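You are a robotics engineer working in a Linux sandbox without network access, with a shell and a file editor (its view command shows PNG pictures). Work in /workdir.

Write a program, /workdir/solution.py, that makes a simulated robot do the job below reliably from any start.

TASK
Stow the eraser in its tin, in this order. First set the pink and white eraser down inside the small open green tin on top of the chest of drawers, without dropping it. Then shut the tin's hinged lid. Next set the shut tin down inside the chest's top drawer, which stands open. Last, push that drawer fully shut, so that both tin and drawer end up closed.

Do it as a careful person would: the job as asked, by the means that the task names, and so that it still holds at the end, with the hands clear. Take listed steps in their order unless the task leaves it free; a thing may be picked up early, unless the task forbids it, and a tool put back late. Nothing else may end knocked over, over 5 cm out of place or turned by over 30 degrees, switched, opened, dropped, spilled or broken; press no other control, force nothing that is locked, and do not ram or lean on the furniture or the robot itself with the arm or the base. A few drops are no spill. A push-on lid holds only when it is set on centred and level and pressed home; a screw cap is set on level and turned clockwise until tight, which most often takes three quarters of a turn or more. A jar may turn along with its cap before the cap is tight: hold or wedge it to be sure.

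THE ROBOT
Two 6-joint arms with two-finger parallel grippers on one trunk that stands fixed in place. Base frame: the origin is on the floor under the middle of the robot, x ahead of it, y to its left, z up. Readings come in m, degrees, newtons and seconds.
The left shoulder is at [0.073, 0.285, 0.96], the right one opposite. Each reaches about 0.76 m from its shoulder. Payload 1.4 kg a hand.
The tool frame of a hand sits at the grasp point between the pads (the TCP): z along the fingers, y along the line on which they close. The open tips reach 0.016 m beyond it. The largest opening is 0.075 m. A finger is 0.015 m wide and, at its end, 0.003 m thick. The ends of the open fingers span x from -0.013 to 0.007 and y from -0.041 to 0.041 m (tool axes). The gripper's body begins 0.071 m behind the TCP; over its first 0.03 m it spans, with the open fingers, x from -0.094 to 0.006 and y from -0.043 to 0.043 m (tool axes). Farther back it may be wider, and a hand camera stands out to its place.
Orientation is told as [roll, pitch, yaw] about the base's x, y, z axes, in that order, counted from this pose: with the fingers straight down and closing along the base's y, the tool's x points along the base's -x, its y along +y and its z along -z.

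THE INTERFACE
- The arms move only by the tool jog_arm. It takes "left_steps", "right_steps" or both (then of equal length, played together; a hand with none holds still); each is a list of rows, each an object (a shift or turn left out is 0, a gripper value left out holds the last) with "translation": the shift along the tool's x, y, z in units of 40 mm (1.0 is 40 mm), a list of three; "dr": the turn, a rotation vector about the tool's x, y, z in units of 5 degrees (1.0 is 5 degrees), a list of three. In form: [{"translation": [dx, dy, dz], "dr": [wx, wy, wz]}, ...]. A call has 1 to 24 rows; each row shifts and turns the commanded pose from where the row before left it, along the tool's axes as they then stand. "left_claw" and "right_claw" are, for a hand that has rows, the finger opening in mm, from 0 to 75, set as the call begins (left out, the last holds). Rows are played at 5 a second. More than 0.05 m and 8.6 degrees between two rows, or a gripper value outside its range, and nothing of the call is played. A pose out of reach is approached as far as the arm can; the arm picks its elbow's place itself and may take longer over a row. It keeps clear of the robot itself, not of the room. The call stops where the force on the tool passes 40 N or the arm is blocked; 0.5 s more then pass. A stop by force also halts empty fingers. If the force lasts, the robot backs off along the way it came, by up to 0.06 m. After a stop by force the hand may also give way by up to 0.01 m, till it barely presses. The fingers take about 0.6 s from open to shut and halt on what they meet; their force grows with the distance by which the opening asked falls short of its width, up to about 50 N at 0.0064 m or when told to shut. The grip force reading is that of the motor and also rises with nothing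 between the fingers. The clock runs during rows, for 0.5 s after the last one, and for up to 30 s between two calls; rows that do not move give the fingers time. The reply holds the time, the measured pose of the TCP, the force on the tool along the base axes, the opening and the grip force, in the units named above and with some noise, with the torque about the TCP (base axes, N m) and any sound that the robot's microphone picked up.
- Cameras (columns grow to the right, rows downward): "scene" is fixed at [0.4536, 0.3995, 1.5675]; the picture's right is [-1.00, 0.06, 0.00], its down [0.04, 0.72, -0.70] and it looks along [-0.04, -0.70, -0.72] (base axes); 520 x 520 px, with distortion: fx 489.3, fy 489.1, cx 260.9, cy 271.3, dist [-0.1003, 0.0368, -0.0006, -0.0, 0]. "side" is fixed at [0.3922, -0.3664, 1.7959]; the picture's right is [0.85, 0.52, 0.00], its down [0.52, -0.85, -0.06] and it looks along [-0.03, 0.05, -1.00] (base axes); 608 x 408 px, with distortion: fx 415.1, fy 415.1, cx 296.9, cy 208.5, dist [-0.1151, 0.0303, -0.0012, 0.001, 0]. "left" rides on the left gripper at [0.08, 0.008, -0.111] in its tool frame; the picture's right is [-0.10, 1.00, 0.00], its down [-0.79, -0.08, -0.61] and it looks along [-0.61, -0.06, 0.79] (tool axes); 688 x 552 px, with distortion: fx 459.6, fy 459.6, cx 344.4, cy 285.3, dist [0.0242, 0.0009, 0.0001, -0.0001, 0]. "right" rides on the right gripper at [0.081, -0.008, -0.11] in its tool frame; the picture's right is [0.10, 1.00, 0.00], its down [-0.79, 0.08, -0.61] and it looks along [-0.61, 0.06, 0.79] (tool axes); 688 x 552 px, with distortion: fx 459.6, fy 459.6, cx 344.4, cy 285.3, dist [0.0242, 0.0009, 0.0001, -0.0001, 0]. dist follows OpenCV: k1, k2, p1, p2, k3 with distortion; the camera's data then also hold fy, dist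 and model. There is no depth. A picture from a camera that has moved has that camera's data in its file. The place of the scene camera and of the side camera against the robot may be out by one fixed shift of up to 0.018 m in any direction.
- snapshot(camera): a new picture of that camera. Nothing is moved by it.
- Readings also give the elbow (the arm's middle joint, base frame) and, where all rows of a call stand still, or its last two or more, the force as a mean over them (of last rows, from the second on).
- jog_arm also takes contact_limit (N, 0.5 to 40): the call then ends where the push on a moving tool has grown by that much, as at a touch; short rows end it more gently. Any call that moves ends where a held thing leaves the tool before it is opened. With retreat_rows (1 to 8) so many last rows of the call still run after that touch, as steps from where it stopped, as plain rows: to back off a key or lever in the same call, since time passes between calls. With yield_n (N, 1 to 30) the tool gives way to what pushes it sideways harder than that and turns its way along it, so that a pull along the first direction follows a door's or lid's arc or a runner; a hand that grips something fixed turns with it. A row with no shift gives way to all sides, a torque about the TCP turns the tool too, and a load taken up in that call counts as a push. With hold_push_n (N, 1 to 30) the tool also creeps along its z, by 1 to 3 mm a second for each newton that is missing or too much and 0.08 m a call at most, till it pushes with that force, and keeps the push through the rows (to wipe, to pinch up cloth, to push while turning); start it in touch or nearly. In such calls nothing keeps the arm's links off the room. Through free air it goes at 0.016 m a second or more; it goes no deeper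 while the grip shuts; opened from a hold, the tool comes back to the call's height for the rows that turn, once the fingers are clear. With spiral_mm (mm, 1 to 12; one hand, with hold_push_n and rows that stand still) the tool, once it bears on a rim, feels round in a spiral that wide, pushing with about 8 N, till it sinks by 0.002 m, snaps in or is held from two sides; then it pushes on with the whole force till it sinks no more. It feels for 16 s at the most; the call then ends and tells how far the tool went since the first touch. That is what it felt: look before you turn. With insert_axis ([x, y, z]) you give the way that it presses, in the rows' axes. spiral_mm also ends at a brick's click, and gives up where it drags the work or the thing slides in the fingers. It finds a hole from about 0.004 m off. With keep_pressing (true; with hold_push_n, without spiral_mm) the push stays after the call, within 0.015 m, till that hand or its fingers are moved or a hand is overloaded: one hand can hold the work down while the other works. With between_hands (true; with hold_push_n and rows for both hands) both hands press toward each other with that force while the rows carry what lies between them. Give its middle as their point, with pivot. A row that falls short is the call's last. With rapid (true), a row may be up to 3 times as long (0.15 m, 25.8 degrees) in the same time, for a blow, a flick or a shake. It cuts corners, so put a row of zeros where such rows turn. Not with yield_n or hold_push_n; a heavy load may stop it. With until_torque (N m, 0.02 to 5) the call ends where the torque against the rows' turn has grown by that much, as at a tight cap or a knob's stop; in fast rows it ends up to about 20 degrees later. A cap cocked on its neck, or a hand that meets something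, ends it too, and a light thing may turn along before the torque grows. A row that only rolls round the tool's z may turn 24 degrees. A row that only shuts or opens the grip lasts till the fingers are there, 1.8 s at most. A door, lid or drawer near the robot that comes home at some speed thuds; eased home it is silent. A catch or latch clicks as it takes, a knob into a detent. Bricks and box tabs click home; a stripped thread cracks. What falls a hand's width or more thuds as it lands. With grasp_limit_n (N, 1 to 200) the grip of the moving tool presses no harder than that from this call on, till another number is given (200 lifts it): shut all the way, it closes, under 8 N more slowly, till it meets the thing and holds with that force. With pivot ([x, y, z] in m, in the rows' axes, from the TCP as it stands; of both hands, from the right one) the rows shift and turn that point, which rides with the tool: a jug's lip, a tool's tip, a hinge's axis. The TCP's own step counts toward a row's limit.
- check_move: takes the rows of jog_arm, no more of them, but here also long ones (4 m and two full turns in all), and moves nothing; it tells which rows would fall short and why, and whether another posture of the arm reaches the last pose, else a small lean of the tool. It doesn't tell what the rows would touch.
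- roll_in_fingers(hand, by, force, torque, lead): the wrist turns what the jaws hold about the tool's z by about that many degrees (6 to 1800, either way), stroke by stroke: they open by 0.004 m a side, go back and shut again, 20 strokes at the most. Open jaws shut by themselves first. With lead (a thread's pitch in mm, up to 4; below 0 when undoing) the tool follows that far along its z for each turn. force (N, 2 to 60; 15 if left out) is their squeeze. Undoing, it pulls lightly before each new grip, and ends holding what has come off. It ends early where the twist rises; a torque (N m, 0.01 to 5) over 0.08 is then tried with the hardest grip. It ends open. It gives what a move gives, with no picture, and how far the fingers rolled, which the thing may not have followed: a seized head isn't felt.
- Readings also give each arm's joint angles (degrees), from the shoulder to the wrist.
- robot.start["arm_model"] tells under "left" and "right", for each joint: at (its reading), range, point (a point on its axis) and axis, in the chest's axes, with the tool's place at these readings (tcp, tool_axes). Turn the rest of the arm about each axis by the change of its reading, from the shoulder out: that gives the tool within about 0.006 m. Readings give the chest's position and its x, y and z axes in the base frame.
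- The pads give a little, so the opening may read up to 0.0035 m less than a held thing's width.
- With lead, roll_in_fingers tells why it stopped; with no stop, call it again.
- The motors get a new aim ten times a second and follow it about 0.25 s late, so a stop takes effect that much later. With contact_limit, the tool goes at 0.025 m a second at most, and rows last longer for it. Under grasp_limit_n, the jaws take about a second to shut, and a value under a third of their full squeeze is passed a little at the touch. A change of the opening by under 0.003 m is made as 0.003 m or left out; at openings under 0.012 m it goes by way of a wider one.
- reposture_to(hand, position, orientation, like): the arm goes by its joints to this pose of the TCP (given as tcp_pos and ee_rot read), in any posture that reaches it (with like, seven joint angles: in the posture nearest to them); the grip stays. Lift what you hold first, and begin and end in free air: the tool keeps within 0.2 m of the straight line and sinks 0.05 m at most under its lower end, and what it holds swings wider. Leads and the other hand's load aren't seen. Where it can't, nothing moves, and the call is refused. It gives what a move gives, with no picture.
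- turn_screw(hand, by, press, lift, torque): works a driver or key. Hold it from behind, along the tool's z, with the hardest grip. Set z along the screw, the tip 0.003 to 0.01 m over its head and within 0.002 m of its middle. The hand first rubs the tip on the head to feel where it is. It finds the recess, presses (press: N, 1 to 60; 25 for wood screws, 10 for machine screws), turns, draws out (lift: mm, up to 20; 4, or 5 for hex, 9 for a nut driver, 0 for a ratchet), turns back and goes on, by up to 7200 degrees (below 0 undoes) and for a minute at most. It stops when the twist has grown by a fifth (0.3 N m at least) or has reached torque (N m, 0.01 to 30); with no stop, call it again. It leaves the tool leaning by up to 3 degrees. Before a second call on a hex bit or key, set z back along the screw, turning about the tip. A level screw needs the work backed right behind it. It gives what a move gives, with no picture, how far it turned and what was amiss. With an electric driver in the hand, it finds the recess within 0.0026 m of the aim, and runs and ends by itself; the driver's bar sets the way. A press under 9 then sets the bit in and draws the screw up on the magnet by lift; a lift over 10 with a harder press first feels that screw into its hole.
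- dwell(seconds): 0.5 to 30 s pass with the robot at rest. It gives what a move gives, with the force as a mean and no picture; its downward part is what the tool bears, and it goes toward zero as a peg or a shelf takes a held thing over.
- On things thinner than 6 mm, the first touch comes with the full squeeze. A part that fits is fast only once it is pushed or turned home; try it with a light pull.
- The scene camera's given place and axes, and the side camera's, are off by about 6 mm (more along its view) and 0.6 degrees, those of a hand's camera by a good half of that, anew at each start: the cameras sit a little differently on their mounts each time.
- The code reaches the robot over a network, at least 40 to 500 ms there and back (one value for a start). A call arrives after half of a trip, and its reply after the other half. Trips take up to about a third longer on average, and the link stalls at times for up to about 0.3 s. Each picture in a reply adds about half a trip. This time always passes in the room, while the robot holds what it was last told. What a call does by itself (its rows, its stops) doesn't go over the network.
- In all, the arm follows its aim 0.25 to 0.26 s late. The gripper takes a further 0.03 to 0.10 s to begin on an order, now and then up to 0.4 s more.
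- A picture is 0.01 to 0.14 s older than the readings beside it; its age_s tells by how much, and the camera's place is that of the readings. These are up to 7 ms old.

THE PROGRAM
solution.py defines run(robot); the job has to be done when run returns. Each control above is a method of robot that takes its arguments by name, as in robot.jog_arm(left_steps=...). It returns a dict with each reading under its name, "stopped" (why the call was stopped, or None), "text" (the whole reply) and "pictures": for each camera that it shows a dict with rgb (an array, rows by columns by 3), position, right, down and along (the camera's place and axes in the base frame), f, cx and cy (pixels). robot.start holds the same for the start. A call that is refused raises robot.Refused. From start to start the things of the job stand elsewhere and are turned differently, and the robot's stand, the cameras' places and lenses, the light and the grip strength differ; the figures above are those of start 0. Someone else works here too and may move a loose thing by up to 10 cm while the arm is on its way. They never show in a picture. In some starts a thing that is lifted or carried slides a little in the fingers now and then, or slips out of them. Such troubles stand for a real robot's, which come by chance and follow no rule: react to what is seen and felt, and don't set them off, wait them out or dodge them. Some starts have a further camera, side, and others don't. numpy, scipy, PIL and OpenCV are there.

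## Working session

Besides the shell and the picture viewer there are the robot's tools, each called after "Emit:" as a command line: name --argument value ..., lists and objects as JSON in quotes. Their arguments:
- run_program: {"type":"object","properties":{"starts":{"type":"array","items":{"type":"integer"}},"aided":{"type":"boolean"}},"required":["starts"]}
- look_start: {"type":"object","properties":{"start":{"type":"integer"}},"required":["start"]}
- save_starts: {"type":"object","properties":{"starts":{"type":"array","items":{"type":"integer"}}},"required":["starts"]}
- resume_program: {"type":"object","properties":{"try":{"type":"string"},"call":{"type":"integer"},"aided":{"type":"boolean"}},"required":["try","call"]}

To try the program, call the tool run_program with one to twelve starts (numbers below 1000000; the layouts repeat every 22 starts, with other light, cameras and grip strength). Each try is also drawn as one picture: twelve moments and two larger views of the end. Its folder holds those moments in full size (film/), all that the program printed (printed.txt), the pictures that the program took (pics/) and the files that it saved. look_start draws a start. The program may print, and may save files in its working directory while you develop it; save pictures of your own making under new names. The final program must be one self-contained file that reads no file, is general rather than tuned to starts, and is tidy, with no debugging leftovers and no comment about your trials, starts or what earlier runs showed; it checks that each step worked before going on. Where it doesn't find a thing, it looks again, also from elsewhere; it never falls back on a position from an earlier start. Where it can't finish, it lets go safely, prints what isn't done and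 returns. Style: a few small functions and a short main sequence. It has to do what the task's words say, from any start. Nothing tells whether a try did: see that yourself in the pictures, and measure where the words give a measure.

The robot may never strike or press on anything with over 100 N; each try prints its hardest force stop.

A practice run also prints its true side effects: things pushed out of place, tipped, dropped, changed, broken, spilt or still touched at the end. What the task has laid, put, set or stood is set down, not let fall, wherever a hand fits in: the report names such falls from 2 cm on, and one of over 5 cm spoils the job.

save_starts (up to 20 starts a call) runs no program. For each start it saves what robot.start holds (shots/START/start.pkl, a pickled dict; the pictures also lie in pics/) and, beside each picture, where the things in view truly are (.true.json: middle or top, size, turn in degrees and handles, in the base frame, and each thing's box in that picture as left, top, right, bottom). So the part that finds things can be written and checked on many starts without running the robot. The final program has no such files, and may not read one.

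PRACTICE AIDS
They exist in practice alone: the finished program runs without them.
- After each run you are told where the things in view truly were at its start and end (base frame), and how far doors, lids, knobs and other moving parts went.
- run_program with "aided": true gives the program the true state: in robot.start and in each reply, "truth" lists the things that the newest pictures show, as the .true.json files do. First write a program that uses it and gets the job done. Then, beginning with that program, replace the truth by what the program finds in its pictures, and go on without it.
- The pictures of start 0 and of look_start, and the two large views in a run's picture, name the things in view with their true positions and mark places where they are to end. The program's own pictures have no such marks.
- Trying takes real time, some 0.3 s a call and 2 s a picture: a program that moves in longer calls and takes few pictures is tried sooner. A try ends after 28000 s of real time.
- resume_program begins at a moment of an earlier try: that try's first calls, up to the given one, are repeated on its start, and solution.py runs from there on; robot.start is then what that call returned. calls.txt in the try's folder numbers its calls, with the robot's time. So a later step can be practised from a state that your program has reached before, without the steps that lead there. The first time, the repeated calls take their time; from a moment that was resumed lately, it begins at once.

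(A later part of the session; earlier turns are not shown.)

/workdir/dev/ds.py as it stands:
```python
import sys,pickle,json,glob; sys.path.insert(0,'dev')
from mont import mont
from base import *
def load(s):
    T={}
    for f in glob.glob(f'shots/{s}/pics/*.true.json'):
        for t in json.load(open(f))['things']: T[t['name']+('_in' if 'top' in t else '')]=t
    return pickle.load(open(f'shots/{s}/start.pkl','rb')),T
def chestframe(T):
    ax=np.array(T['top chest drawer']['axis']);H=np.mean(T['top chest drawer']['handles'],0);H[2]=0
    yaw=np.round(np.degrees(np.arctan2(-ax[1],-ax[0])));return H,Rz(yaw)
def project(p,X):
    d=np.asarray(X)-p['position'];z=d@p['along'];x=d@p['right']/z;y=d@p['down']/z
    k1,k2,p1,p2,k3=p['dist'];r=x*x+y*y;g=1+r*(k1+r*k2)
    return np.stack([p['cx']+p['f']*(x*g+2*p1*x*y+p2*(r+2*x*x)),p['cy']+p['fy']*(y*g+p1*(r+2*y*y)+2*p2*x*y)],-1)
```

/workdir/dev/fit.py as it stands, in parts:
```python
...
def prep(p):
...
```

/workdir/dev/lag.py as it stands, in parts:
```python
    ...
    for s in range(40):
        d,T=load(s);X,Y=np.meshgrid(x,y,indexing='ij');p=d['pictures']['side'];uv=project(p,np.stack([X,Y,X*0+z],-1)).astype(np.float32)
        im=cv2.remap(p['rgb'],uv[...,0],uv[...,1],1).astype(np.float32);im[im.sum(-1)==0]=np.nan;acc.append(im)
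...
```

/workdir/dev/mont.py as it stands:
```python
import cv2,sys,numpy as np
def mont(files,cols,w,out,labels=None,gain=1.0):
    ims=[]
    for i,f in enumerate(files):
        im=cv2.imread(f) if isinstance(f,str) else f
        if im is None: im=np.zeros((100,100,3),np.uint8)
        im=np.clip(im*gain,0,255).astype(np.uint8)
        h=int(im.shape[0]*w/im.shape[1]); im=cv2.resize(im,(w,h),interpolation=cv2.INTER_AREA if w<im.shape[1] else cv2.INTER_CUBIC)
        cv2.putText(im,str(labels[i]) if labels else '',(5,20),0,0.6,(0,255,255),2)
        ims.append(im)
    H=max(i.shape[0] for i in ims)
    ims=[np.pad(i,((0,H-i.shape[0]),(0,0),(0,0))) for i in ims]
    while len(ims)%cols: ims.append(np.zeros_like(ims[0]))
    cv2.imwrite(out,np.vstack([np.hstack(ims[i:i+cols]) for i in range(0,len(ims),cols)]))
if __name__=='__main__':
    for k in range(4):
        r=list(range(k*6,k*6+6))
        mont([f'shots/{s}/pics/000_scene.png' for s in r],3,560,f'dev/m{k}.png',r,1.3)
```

View /workdir/dev/m0.png

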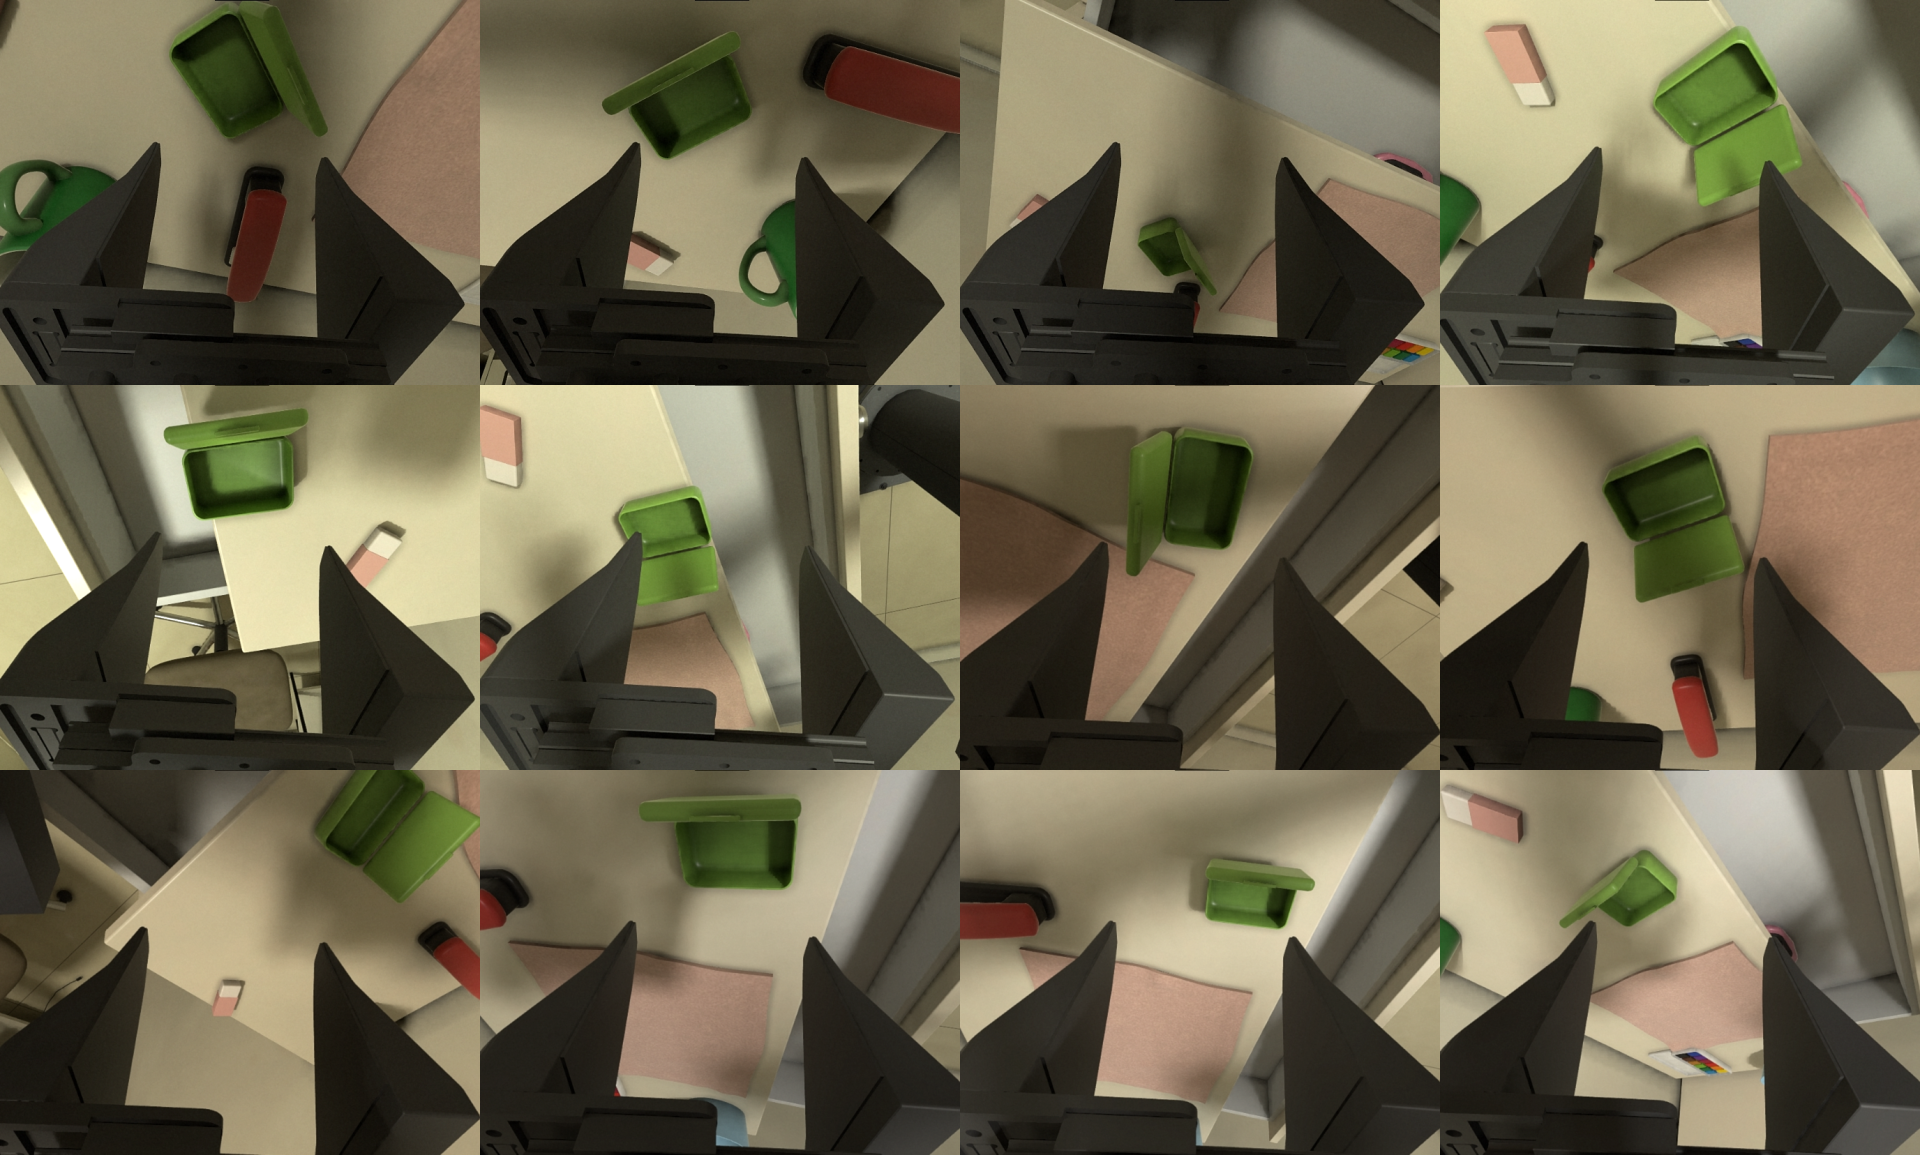

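View /workdir/dev/m1.png

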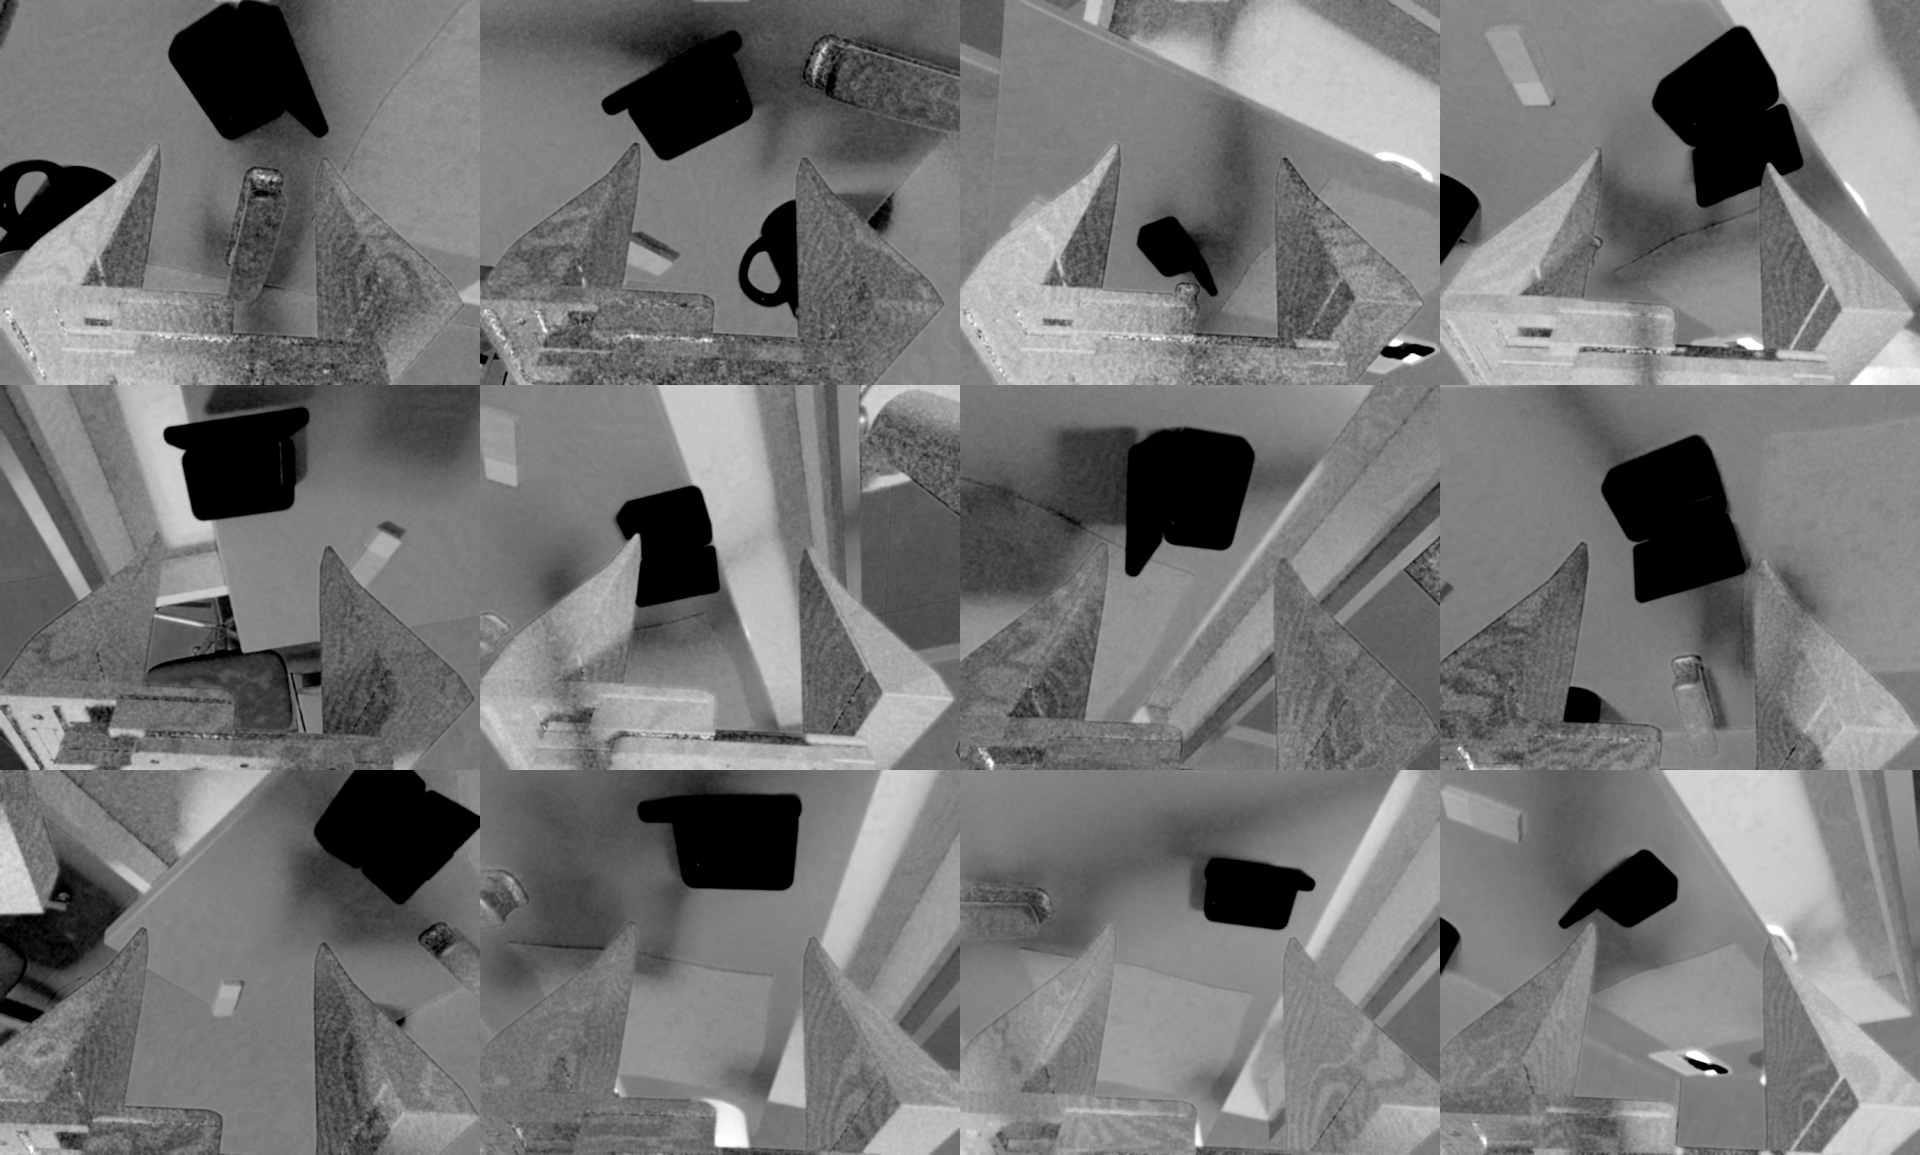

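```bash
cd /workdir; export OMP_NUM_THREADS=1 OPENBLAS_NUM_THREADS=1; python - <<'E'
import sys; sys.path.insert(0,'dev')
from fit import *
H=np.zeros((300,400))
for s in range(40):
    d,T=load(s);o,R=chestframe(T)
    for c in('scene','side'):
        p=prep(d['pictures'][c]);U,V=np.meshgrid(np.arange(.19,.62,.002),np.arange(-.39,.39,.002))
        for z in (.8,.85):
            uv=project(p,np.c_[U.ravel(),V.ravel(),np.full(U.size,z)]@R.T+o).astype(int);h,w=p['a'].shape
            ok=(uv[:,0]>0)&(uv[:,0]<w)&(uv[:,1]>0)&(uv[:,1]<h);uv=uv[ok]
            H+=np.histogram2d(p['b'][uv[:,1],uv[:,0]],p['a'][uv[:,1],uv[:,0]],[300,400],[[-1.75,1.25],[-2,2]])[0]
im=cv2.applyColorMap(np.uint8(np.clip(np.log(H+1)*30,0,255)),cv2.COLORMAP_JET);im=cv2.resize(im,None,fx=3,fy=3)
for a in np.arange(-2,2,.5):cv2.line(im,(int((a+2)*300),0),(int((a+2)*300),900),(255,255,255));cv2.putText(im,str(a),(int((a+2)*300),15),0,.5,(255,255,255))
for b in np.arange(-1.5,1.25,.5):cv2.line(im,(0,int((b+1.75)*300)),(1200,int((b+1.75)*300)),(255,255,255));cv2.putText(im,str(b),(0,int((b+1.75)*300)),0,.5,(255,255,255))
cv2.imwrite('dev/m0.png',im)
E
```

```text
(no output)
```

View /workdir/dev/m0.png

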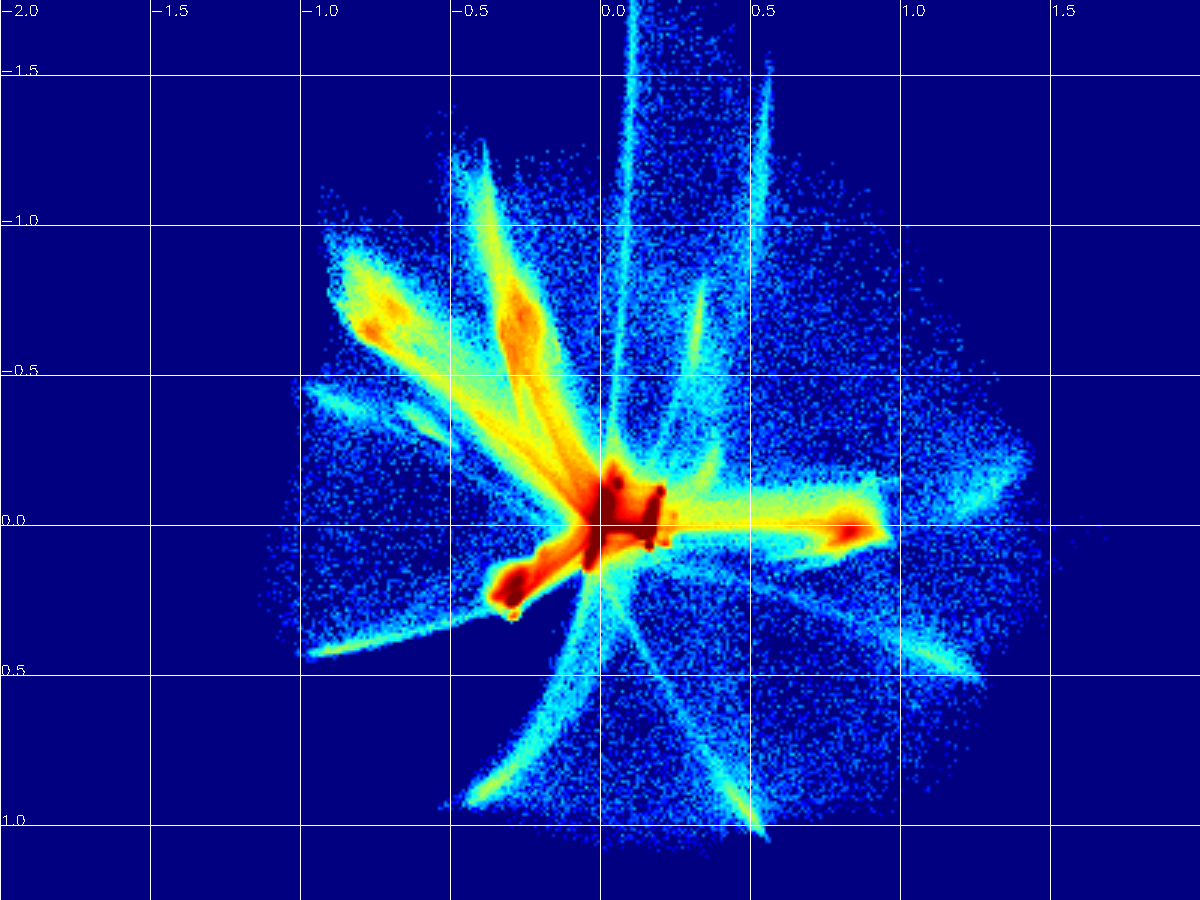

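```bash
mkdir -p /workdir/src; cd /workdir; cat > src/a_geom.py <<'E'
"""Stow the eraser in its tin, shut the lid, set the tin in the drawer and push the drawer shut.

Lengths are in metres and angles in degrees; a pose is a 4 x 4 matrix.
"""
import itertools
import math

import cv2
import numpy as np
from scipy.spatial.transform import Rotation


# ---------------------------------------------------------------- geometry

def pose(x=0.0, y=0.0, z=0.0, roll=0.0, pitch=0.0, yaw=0.0):
    """A shift, and turns about the fixed x, y and z axes in that order."""
    a, b, c = math.radians(roll), math.radians(pitch), math.radians(yaw)
    sa, ca, sb, cb, sc, cc = math.sin(a), math.cos(a), math.sin(b), math.cos(b), math.sin(c), math.cos(c)
    return np.array([[cb * cc, sa * sb * cc - ca * sc, ca * sb * cc + sa * sc, x],
                     [cb * sc, sa * sb * sc + ca * cc, ca * sb * sc - sa * cc, y],
                     [-sb, sa * cb, ca * cb, z],
                     [0.0, 0.0, 0.0, 1.0]])


def unpose(frame):
    return np.r_[frame[:3, 3], Rotation.from_matrix(frame[:3, :3]).as_euler("xyz", degrees=True)]


def carry(frame, points):
    return np.asarray(points) @ frame[:3, :3].T + frame[:3, 3]


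def step_between(a, b):
    """Shift and rotation vector that lead from pose a to pose b, in a's axes."""
    step = inv(a) @ b
    return step[:3, 3], np.degrees(cv2.Rodrigues(step[:3, :3].copy())[0].ravel())


def ramp(value, zero, one):
    return np.clip((value - zero) / (one - zero), 0, 1)


def wrap(angle, period=360):
    return (angle + period / 2) % period - period / 2


inv = np.linalg.inv
DOWN = pose(pitch=180)


class Box:
    """A box with rounded upright corners and, if asked, a rounded foot and brim."""

    def __init__(self, xs, ys, zs, corner=0.0, foot=0.0, brim=0.0):
        self.centre = np.mean([xs, ys, zs], axis=1)
        self.half = np.ptp([xs, ys, zs], axis=1) / 2
        self.corner = corner
        around = np.radians(np.linspace(0, 90, 4) + np.c_[0:360:90]).ravel()
        quarter = np.repeat([[1, 1], [-1, 1], [-1, -1], [1, -1]], 4, axis=0)
        rings = []
        for side, radius in ((-1, foot), (1, brim)):
            for tilt in np.radians([0, 45, 90]):
                out = (corner - radius * (1 - np.sin(tilt))) * np.c_[np.cos(around), np.sin(around)]
                height = side * (self.half[2] - radius * (1 - np.cos(tilt)))
                rings.append(np.c_[quarter * (self.half[:2] - corner) + out, np.full(16, height)])
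        self.points = self.centre + np.unique(np.vstack(rings).round(6), axis=0)

    def distance(self, points):
        """Distance of the points from the surface, below zero inside."""
        x, y, z = (np.abs(points - self.centre) - self.half + [self.corner, self.corner, 0]).T
        flat = np.hypot(x.clip(0), y.clip(0)) + np.maximum(x, y).clip(max=0) - self.corner
        return np.hypot(flat.clip(0), z.clip(0)) + np.maximum(flat, z).clip(max=0)


# ---------------------------------------------------------------- shapes of the things

CHEST_HEIGHT = 0.80
# The chest's frame sits in the middle of its top's front edge, x pointing into the chest.
CHEST_TOP = Box((0, 0.448), (-0.4, 0.4), (-0.019, 0))
DRAWER_FRONT = Box((0.013, 0.030), (-0.39, 0.39), (-0.19, -0.0244))
DRAWER_FLOOR = -0.147
DRAWER_WALLS = [Box((0.030, 0.042), (-0.356, 0.356), (-0.19, -0.055)),
                Box((0.030, 0.4), (-0.356, -0.3435), (-0.19, -0.055)),
                Box((0.030, 0.4), (0.3435, 0.356), (-0.19, -0.055))]
TIN = Box((-0.0369, 0.0369), (-0.0245, 0.0245), (0, 0.026), 0.0076, foot=0.004)
TIN_FLOOR = 0.002
HINGE = pose(0, 0.025, 0.026)
LID = Box((-0.0372, 0.0372), (-0.0499, -0.0001), (0.0005, 0.0083), 0.0035, 0.003, 0.003)
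LID_OPEN = 105
ERASER = Box((-0.0275, 0.0275), (-0.012, 0.012), (0, 0.012))
PINK_PART = Box((-0.008, 0.0279), (-0.0121, 0.0121), (0, 0.0126))
SHAPES = {"tin": [TIN], "eraser": [PINK_PART],
          "mug": [Box((-0.04, 0.04), (-0.04, 0.04), (0, 0.095), 0.04), Box((0.04, 0.072), (-0.006, 0.006), (0.02, 0.08))],
          "stapler": [Box((-0.07, 0.07), (-0.017, 0.017), (0.025, 0.056), 0.008)],
          "bowl": [Box((-0.078, 0.078), (-0.078, 0.078), (0, 0.061), 0.078, foot=0.03)]}


def parts(name, state):
    """The boxes of a thing, each with its pose. A state is a pose's six numbers and an opening."""
    frame = pose(*state[:6])
    found = [(frame, box) for box in SHAPES[name]]
    if name == "tin":
        found.append((frame @ HINGE @ pose(roll=-state[6]), LID))
    return found


# ---------------------------------------------------------------- shape of the arm

SHOULDER = {"left": pose(0.06, 0.3, 0.96), "right": pose(0.06, -0.3, 0.96)}
UPPER_ARM, FOREARM, WRIST, TOOL = 0.264, (-0.06, 0.245), 0.074, pose(0.044, 0, 0.1663)
JOINT_RANGE = np.array([[-140, -88, 25, -88, -88, -118], [140, 118, 175, 88, 88, 118]])
FINGER_TIP = 0.0154
# Sections of a finger in the tool frame: z, back and front x, thickness.
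FINGER = [(FINGER_TIP, -0.006, 0.0051, 0.0028), (-0.008, -0.029, 0.005, 0.0071),
          (-0.030, -0.060, 0.0065, 0.018), (-0.045, -0.098, 0.0065, 0.025), (-0.07, -0.098, 0.0065, 0.025)]


def links(hand, q):
    """Poses of the shoulder, elbow, forearm's end, wrist and tool."""
    shoulder = SHOULDER[hand] @ pose(yaw=q[0]) @ pose(0.02, pitch=q[1])
    elbow = shoulder @ pose(z=UPPER_ARM, pitch=q[2])
    forearm = elbow @ pose(FOREARM[0], 0, FOREARM[1], pitch=q[3])
    wrist = forearm @ pose(z=WRIST, roll=q[4])
    return shoulder, elbow, forearm, wrist, wrist @ pose(yaw=q[5]) @ TOOL


def joints_for(hand, tool):
    """Joint angles that give this pose of the tool, or None if it is too far away."""
    wrist = inv(SHOULDER[hand]) @ tool @ inv(TOOL)
    swing = math.degrees(math.atan2(wrist[1, 3], wrist[0, 3]))
    m = pose(yaw=-swing) @ wrist
    lean = math.atan2(m[0, 2], m[2, 2])
    x, z = m[0, 3] - 0.02 - WRIST * math.sin(lean), m[2, 3] - WRIST * math.cos(lean)
    forearm = math.hypot(*FOREARM)
    bend = (x * x + z * z - UPPER_ARM ** 2 - forearm ** 2) / (2 * UPPER_ARM * forearm)
    if abs(bend) >= 1:
        return None
    bend = math.acos(bend)
    lift = math.atan2(x, z) - math.atan2(forearm * math.sin(bend), UPPER_ARM + forearm * math.cos(bend))
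    bend -= math.atan2(*FOREARM)
    angles = [lift, bend, lean - lift - bend, -math.asin(np.clip(m[1, 2], -1, 1)), math.atan2(m[1, 0], m[1, 1])]
    return np.r_[swing, np.degrees(angles[:2]), wrap(np.degrees(angles[2:]))]


def finger_corners(side, width, sections):
    return np.array([[x, side * (width / 2 + y), z] for z, back, front, thickness in sections
                     for x in (back, front) for y in (0, thickness)])

E
cat > src/b_vision.py <<'E'

# ---------------------------------------------------------------- pictures

class Picture:
    """A camera picture with its lens, its stated pose and a map of each thing's colour."""

    def __init__(self, camera, data):
        self.camera = camera
        self.frame = np.vstack([np.c_[data["right"], data["down"], data["along"], data["position"]], [0, 0, 0, 1]])
        self.focal = np.array([data["f"], data.get("fy", data["f"])])
        self.middle = np.array([data["cx"], data["cy"]])
        self.dist = np.array(data.get("dist", np.zeros(5)), float)
        self.rgb = cv2.GaussianBlur(data["rgb"].astype(np.float32), (0, 0), 0.8)
        self.size = np.array(self.rgb.shape[1::-1])
        self.clear = np.ones(self.rgb.shape[:2], np.float32)
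        self.colour = colour_maps(cv2.GaussianBlur(self.rgb, (0, 0), 0.8))

    def pixels(self, points):
        """Pixels of points given in the camera's frame."""
        x, y = (points[:, :2] / points[:, 2:].clip(0.01)).clip(-2, 2).T
        k1, k2, p1, p2 = self.dist[:4]
        r = x * x + y * y
        gain = 1 + r * (k1 + r * k2)
        return self.middle + self.focal * np.stack([x * gain + 2 * p1 * x * y + p2 * (r + 2 * x * x),
                                                    y * gain + 2 * p2 * x * y + p1 * (r + 2 * y * y)], axis=1)

    def point_at(self, camera, pixel, height):
        """Where the ray of a pixel comes down to a height, seen from this pose of the camera."""
        flat = cv2.undistortPoints(np.reshape((pixel - self.middle) / self.focal, (1, 1, 2)), np.eye(3), self.dist)
        ray = camera[:3, :3] @ np.r_[flat.ravel(), 1]
        return camera[:3, 3] + ray * (height - camera[2, 3]) / min(ray[2], -0.05)


def colour_maps(rgb):
    """How well each pixel fits each thing, judged against the wood that fills most of a picture."""
    red, green, blue = np.moveaxis(rgb + 4, -1, 0)
    a, b, light = np.log(red / green), np.log(blue / green), rgb.mean(axis=-1)
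    bright = light >= np.percentile(light, 55)
    counts, a_bins, b_bins = np.histogram2d(a[bright], b[bright], (30, 45), [(-0.1, 0.2), (-0.5, -0.05)])
    i, j = np.unravel_index(cv2.GaussianBlur(counts, (0, 0), 1.5).argmax(), counts.shape)
    b = b - float(b_bins[j] + 0.005)
    a = a - float(a_bins[i] + 0.005) + 0.22 * b
    lime, crimson = ramp(1.1 * a - b, -0.06, 0.02), ramp(a, 0.35, 0.55)
    return {"tin": ramp(-a, 0.1, 0.26) * lime,
            "mug": ramp(-a, 0.25, 0.45) * ramp(-b, 0.05, 0.2) * (1 - lime),
            "bowl": ramp(-a, 0.1, 0.2) * ramp(b, 0, 0.1),
            "stapler": crimson,
            "eraser": ramp(a, 0.05, 0.13) * ramp(b, -0.3, -0.2) * (1 - crimson),
            "white": np.log(blue) - 0.7 * np.log(green),
            "finger": -np.log(light + 5),
            "chest": np.log(((red + green) / 2 - blue).clip(0) + 0.1 * light + 4)}


def sample(image, pixels, outside=None):
    x, y = np.moveaxis(np.atleast_2d(pixels).astype(np.float32), -1, 0)
    border = cv2.BORDER_REPLICATE if outside is None else cv2.BORDER_CONSTANT
    return cv2.remap(image, np.atleast_2d(x).copy(), np.atleast_2d(y).copy(), cv2.INTER_LINEAR, None, border, outside or 0)


def paint(image, pixels, value):
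    cv2.fillConvexPoly(image, cv2.convexHull(np.int32(pixels * 8)), value, cv2.LINE_8, 3)


def chest_edges(state, eye):
    """Edges of the chest seen from a point: (how far each rides with the drawer, points, way to the wood)."""
    x, y, _ = carry(inv(pose(*state[:6])), eye)
    depth, width, thickness = 2 * CHEST_TOP.half
    outer, inner, top = DRAWER_FRONT.points[:, 0].min(), DRAWER_FRONT.points[:, 0].max(), DRAWER_FRONT.points[:, 2].max()
    across = np.outer(np.linspace(-0.48, 0.48, 60), [0, width, 0])
    along = np.outer(np.linspace(0.03, 0.97, 30), [depth, 0, 0])
    return [(0, across - [0, 0, thickness * (x < 0)], (1, 0, 0)),
            (0, across[::3] + [depth, 0, 0], (-1, 0, 0)),
            (0, along - [0, width / 2, thickness * (y < -width / 2)], (0, 1, 0)),
            (0, along[::2] + [0, width / 2, -thickness * (y > width / 2)], (0, -1, 0)),
            (1, across + [inner, 0, top], (-1, 0, 0)),
            (1, across[::2] + [outer, 0, top], (1, 0, 0))]


def find_chest(picture, camera, cell=0.005):
    """Search all poses and drawer openings for the one whose edges show best: (score, state)."""
    size, rim = 400, 125
    corner = np.array([0.45, 0.0]) - cell * size / 2
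    grid = corner + cell * np.mgrid[:size, :size].reshape(2, -1).T
    slopes, best = {}, (0, None)

    def slope(z):
        if z not in slopes:
            pixels = picture.pixels(carry(inv(camera), np.c_[grid, np.full(len(grid), CHEST_HEIGHT + z)]))
            wood = sample(picture.colour["chest"], pixels.reshape(size, size, 2))
            seen = sample(picture.clear, pixels.reshape(size, size, 2), 0)
            slopes[z] = np.array(np.gradient(cv2.GaussianBlur(wood, (0, 0), 0.8))) * seen
        return slopes[z]

    for yaw in np.arange(-75, 75, 1.0):
        turn = pose(yaw=yaw)
        votes = np.zeros((2, size - 2 * rim + 60, size - 2 * rim + 60), np.float32)
        for rides, points, way in chest_edges([0.45, 0, CHEST_HEIGHT, 0, 0, yaw], camera[:3, 3]):
            dx, dy = slope(points[0, 2])
            wx, wy, _ = map(float, carry(turn, way))
            edge = np.tanh(15 * (wx * dx + wy * dy - np.abs(wy * dx - wx * dy)).clip(0))
            for i, j in np.rint(carry(turn, points - [0.17 * rides, 0, 0])[:, :2] / cell).astype(int) + rim - 30:
                votes[rides] += edge[i:i + votes.shape[1], j:j + votes.shape[1]] if min(i, j) >= 0 and max(i, j) <= 2 * rim - 60 else 0
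        for extra in range(-14, 21):
            i, j = 30 - np.rint(extra * turn[:2, 0]).astype(int)
            total = votes[0, 30:-30, 30:-30] + votes[1, i:i + size - 2 * rim, j:j + size - 2 * rim]
            if total.max() > best[0]:
                place = corner + cell * (rim + np.array(np.unravel_index(total.argmax(), total.shape)))
                best = total.max(), np.r_[place, CHEST_HEIGHT, 0, 0, yaw, 0.17 + extra * cell]
    return best
E
cat > dev/mk.sh <<'E'
#!/bin/bash
cd /workdir; cat src/[a-z]_*.py > dev/sol.py
E
chmod +x dev/mk.sh; dev/mk.sh
cat > dev/t_chest.py <<'E'
import sys,time; sys.path.insert(0,'dev')
import ds; from sol import *
np.set_printoptions(precision=3,suppress=True)
for s in range(int(sys.argv[1]),int(sys.argv[2])):
    d,T=ds.load(s);H,R=ds.chestframe(T);o=H+R@[.182,0,0];yaw=np.degrees(np.arctan2(R[1,0],R[0,0]));out=f'{s:2d} '
    for c in('scene','side'):
        t=time.time();p=Picture(c,d['pictures'][c]);sc,st=find_chest(p,p.frame)
        e=(np.r_[st[:2],0]-o)@R*1e3;out+=f'{c} {sc:5.0f} err {e[0]:5.0f} {e[1]:5.0f} yaw {st[5]-yaw:4.0f} open {st[6]:.3f} t {time.time()-t:.1f} | '
    print(out,flush=True)
E
export OMP_NUM_THREADS=1 OPENBLAS_NUM_THREADS=1; (python dev/t_chest.py 0 20 > /tmp/a & python dev/t_chest.py 20 40 > /tmp/b; wait); cat /tmp/a /tmp/b
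```

```text
 0 scene   101 err    25   -11 yaw    1 open 0.175 t 2.4 | side   125 err    14    -7 yaw    0 open 0.170 t 2.5 | 
 1 scene   124 err   -18     5 yaw    0 open 0.165 t 2.3 | side   142 err   -13    -5 yaw    0 open 0.170 t 2.6 | 
 2 scene   125 err    14    -7 yaw    0 open 0.170 t 2.2 | side   130 err    14   -49 yaw    1 open 0.170 t 2.1 | 
 3 scene   152 err   -11    10 yaw    0 open 0.170 t 2.5 | side   139 err    -7   -29 yaw    0 open 0.170 t 2.7 | 
 4 scene   151 err    10    -4 yaw    0 open 0.170 t 2.1 | side   139 err     7    -8 yaw    0 open 0.170 t 2.3 | 
 5 scene   110 err    -7    15 yaw    0 open 0.170 t 2.6 | side   127 err    10     4 yaw    0 open 0.170 t 2.3 | 
 6 scene   123 err    -5    11 yaw    0 open 0.170 t 2.2 | side   132 err   -12     4 yaw    1 open 0.170 t 2.3 | 
 7 scene   130 err   -18   -10 yaw    0 open 0.165 t 2.4 | side   144 err    -8    -0 yaw    0 open 0.170 t 2.3 | 
 8 scene   111 err    12   -25 yaw    0 open 0.175 t 2.2 | side   137 err     7   -15 yaw    0 open 0.170 t 2.1 | 
 9 scene   121 err   -18    -4 yaw    1 open 0.170 t 2.2 | side   124 err   -11   -11 yaw    0 open 0.170 t 2.2 | 
10 scene   123 err    17   -15 yaw    0 open 0.185 t 2.2 | side   152 err    -8    -0 yaw    0 open 0.170 t 2.1 | 
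11 scene   134 err   -22     0 yaw   -1 open 0.170 t 2.1 | side   142 err   -22     7 yaw    0 open 0.160 t 1.9 | 
12 scene   107 err    17    18 yaw    0 open 0.170 t 2.0 | side   135 err    10     4 yaw    0 open 0.170 t 2.1 | 
13 scene   105 err    -1     1 yaw    0 open 0.170 t 2.0 | side   118 err    13     1 yaw    0 open 0.170 t 1.8 | 
14 scene   134 err    10    14 yaw   -0 open 0.170 t 1.9 | side   144 err    14     4 yaw   -0 open 0.170 t 1.7 | 
15 scene   127 err     7   -25 yaw    0 open 0.165 t 1.8 | side   127 err     2   -15 yaw    0 open 0.170 t 1.8 | 
16 scene   128 err     7   -14 yaw    0 open 0.170 t 1.8 | side   137 err    11     3 yaw    0 open 0.170 t 1.8 | 
17 scene   112 err    -3    10 yaw    0 open 0.170 t 1.7 | side   141 err     7    10 yaw    0 open 0.170 t 1.7 | 
18 scene   121 err    -8    29 yaw    0 open 0.170 t 1.8 | side   120 err   -11     4 yaw    0 open 0.170 t 1.8 | 
19 scene   129 err    28   -43 yaw    0 open 0.175 t 1.8 | side   137 err    28    -0 yaw    1 open 0.170 t 1.8 | 
20 scene   139 err   -19    25 yaw    0 open 0.170 t 2.5 | side   132 err   -12    11 yaw    0 open 0.170 t 2.3 | 
21 scene   126 err     7    12 yaw   -1 open 0.175 t 2.5 | side   139 err   -14     5 yaw   -0 open 0.170 t 2.1 | 
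22 scene   112 err   -18   -18 yaw    1 open 0.170 t 2.2 | side   128 err    -7    14 yaw    0 open 0.170 t 2.5 | 
23 scene   115 err    12     5 yaw    0 open 0.170 t 2.5 | side   140 err     7    20 yaw    0 open 0.170 t 2.2 | 
24 scene   116 err   -15   -21 yaw    0 open 0.170 t 2.2 | side   118 err    -8   -14 yaw    0 open 0.170 t 2.4 | 
25 scene   145 err     7    27 yaw    0 open 0.170 t 2.6 | side   136 err   -11   -33 yaw    0 open 0.170 t 2.5 | 
26 scene   139 err   -11   -11 yaw    0 open 0.170 t 2.5 | side   127 err   -11     3 yaw    0 open 0.170 t 1.9 | 
27 scene   104 err    -4    18 yaw    0 open 0.160 t 2.4 | side   126 err   -11   -31 yaw    0 open 0.170 t 2.5 | 
28 scene   133 err   -26    32 yaw    0 open 0.170 t 2.1 | side   117 err    -5    11 yaw    0 open 0.175 t 2.3 | 
29 scene   102 err   -13    20 yaw   -1 open 0.170 t 2.3 | side   139 err    -3   -15 yaw    0 open 0.170 t 2.0 | 
30 scene   139 err    -3     5 yaw    0 open 0.175 t 2.3 | side   155 err     2   -10 yaw    0 open 0.170 t 2.4 | 
31 scene   123 err     4    -4 yaw    0 open 0.175 t 2.2 | side   118 err    -3    10 yaw    0 open 0.175 t 1.8 | 
32 scene   122 err     7    -5 yaw    0 open 0.165 t 1.9 | side   129 err   -13    -0 yaw    0 open 0.170 t 2.1 | 
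33 scene   133 err    14    22 yaw    0 open 0.170 t 2.4 | side   126 err    14     7 yaw    0 open 0.170 t 2.0 | 
34 scene   138 err    17    11 yaw    0 open 0.175 t 1.9 | side   152 err    10     4 yaw    0 open 0.170 t 1.9 | 
35 scene   150 err    -1    -6 yaw    0 open 0.170 t 2.1 | side   147 err    -1   -13 yaw    0 open 0.170 t 2.0 | 
36 scene   119 err    14     4 yaw   -1 open 0.175 t 2.4 | side   147 err    -4    -7 yaw   -0 open 0.175 t 2.1 | 
37 scene   139 err   -23     5 yaw    0 open 0.170 t 1.8 | side   134 err   -13    -5 yaw    0 open 0.170 t 1.8 | 
38 scene   116 err   -14    42 yaw    0 open 0.170 t 1.7 | side   126 err   -14    -7 yaw    0 open 0.170 t 1.7 | 
39 scene   143 err   -13    10 yaw    1 open 0.165 t 1.9 | side   146 err    -3     5 yaw    0 open 0.175 t 1.9 | 
```

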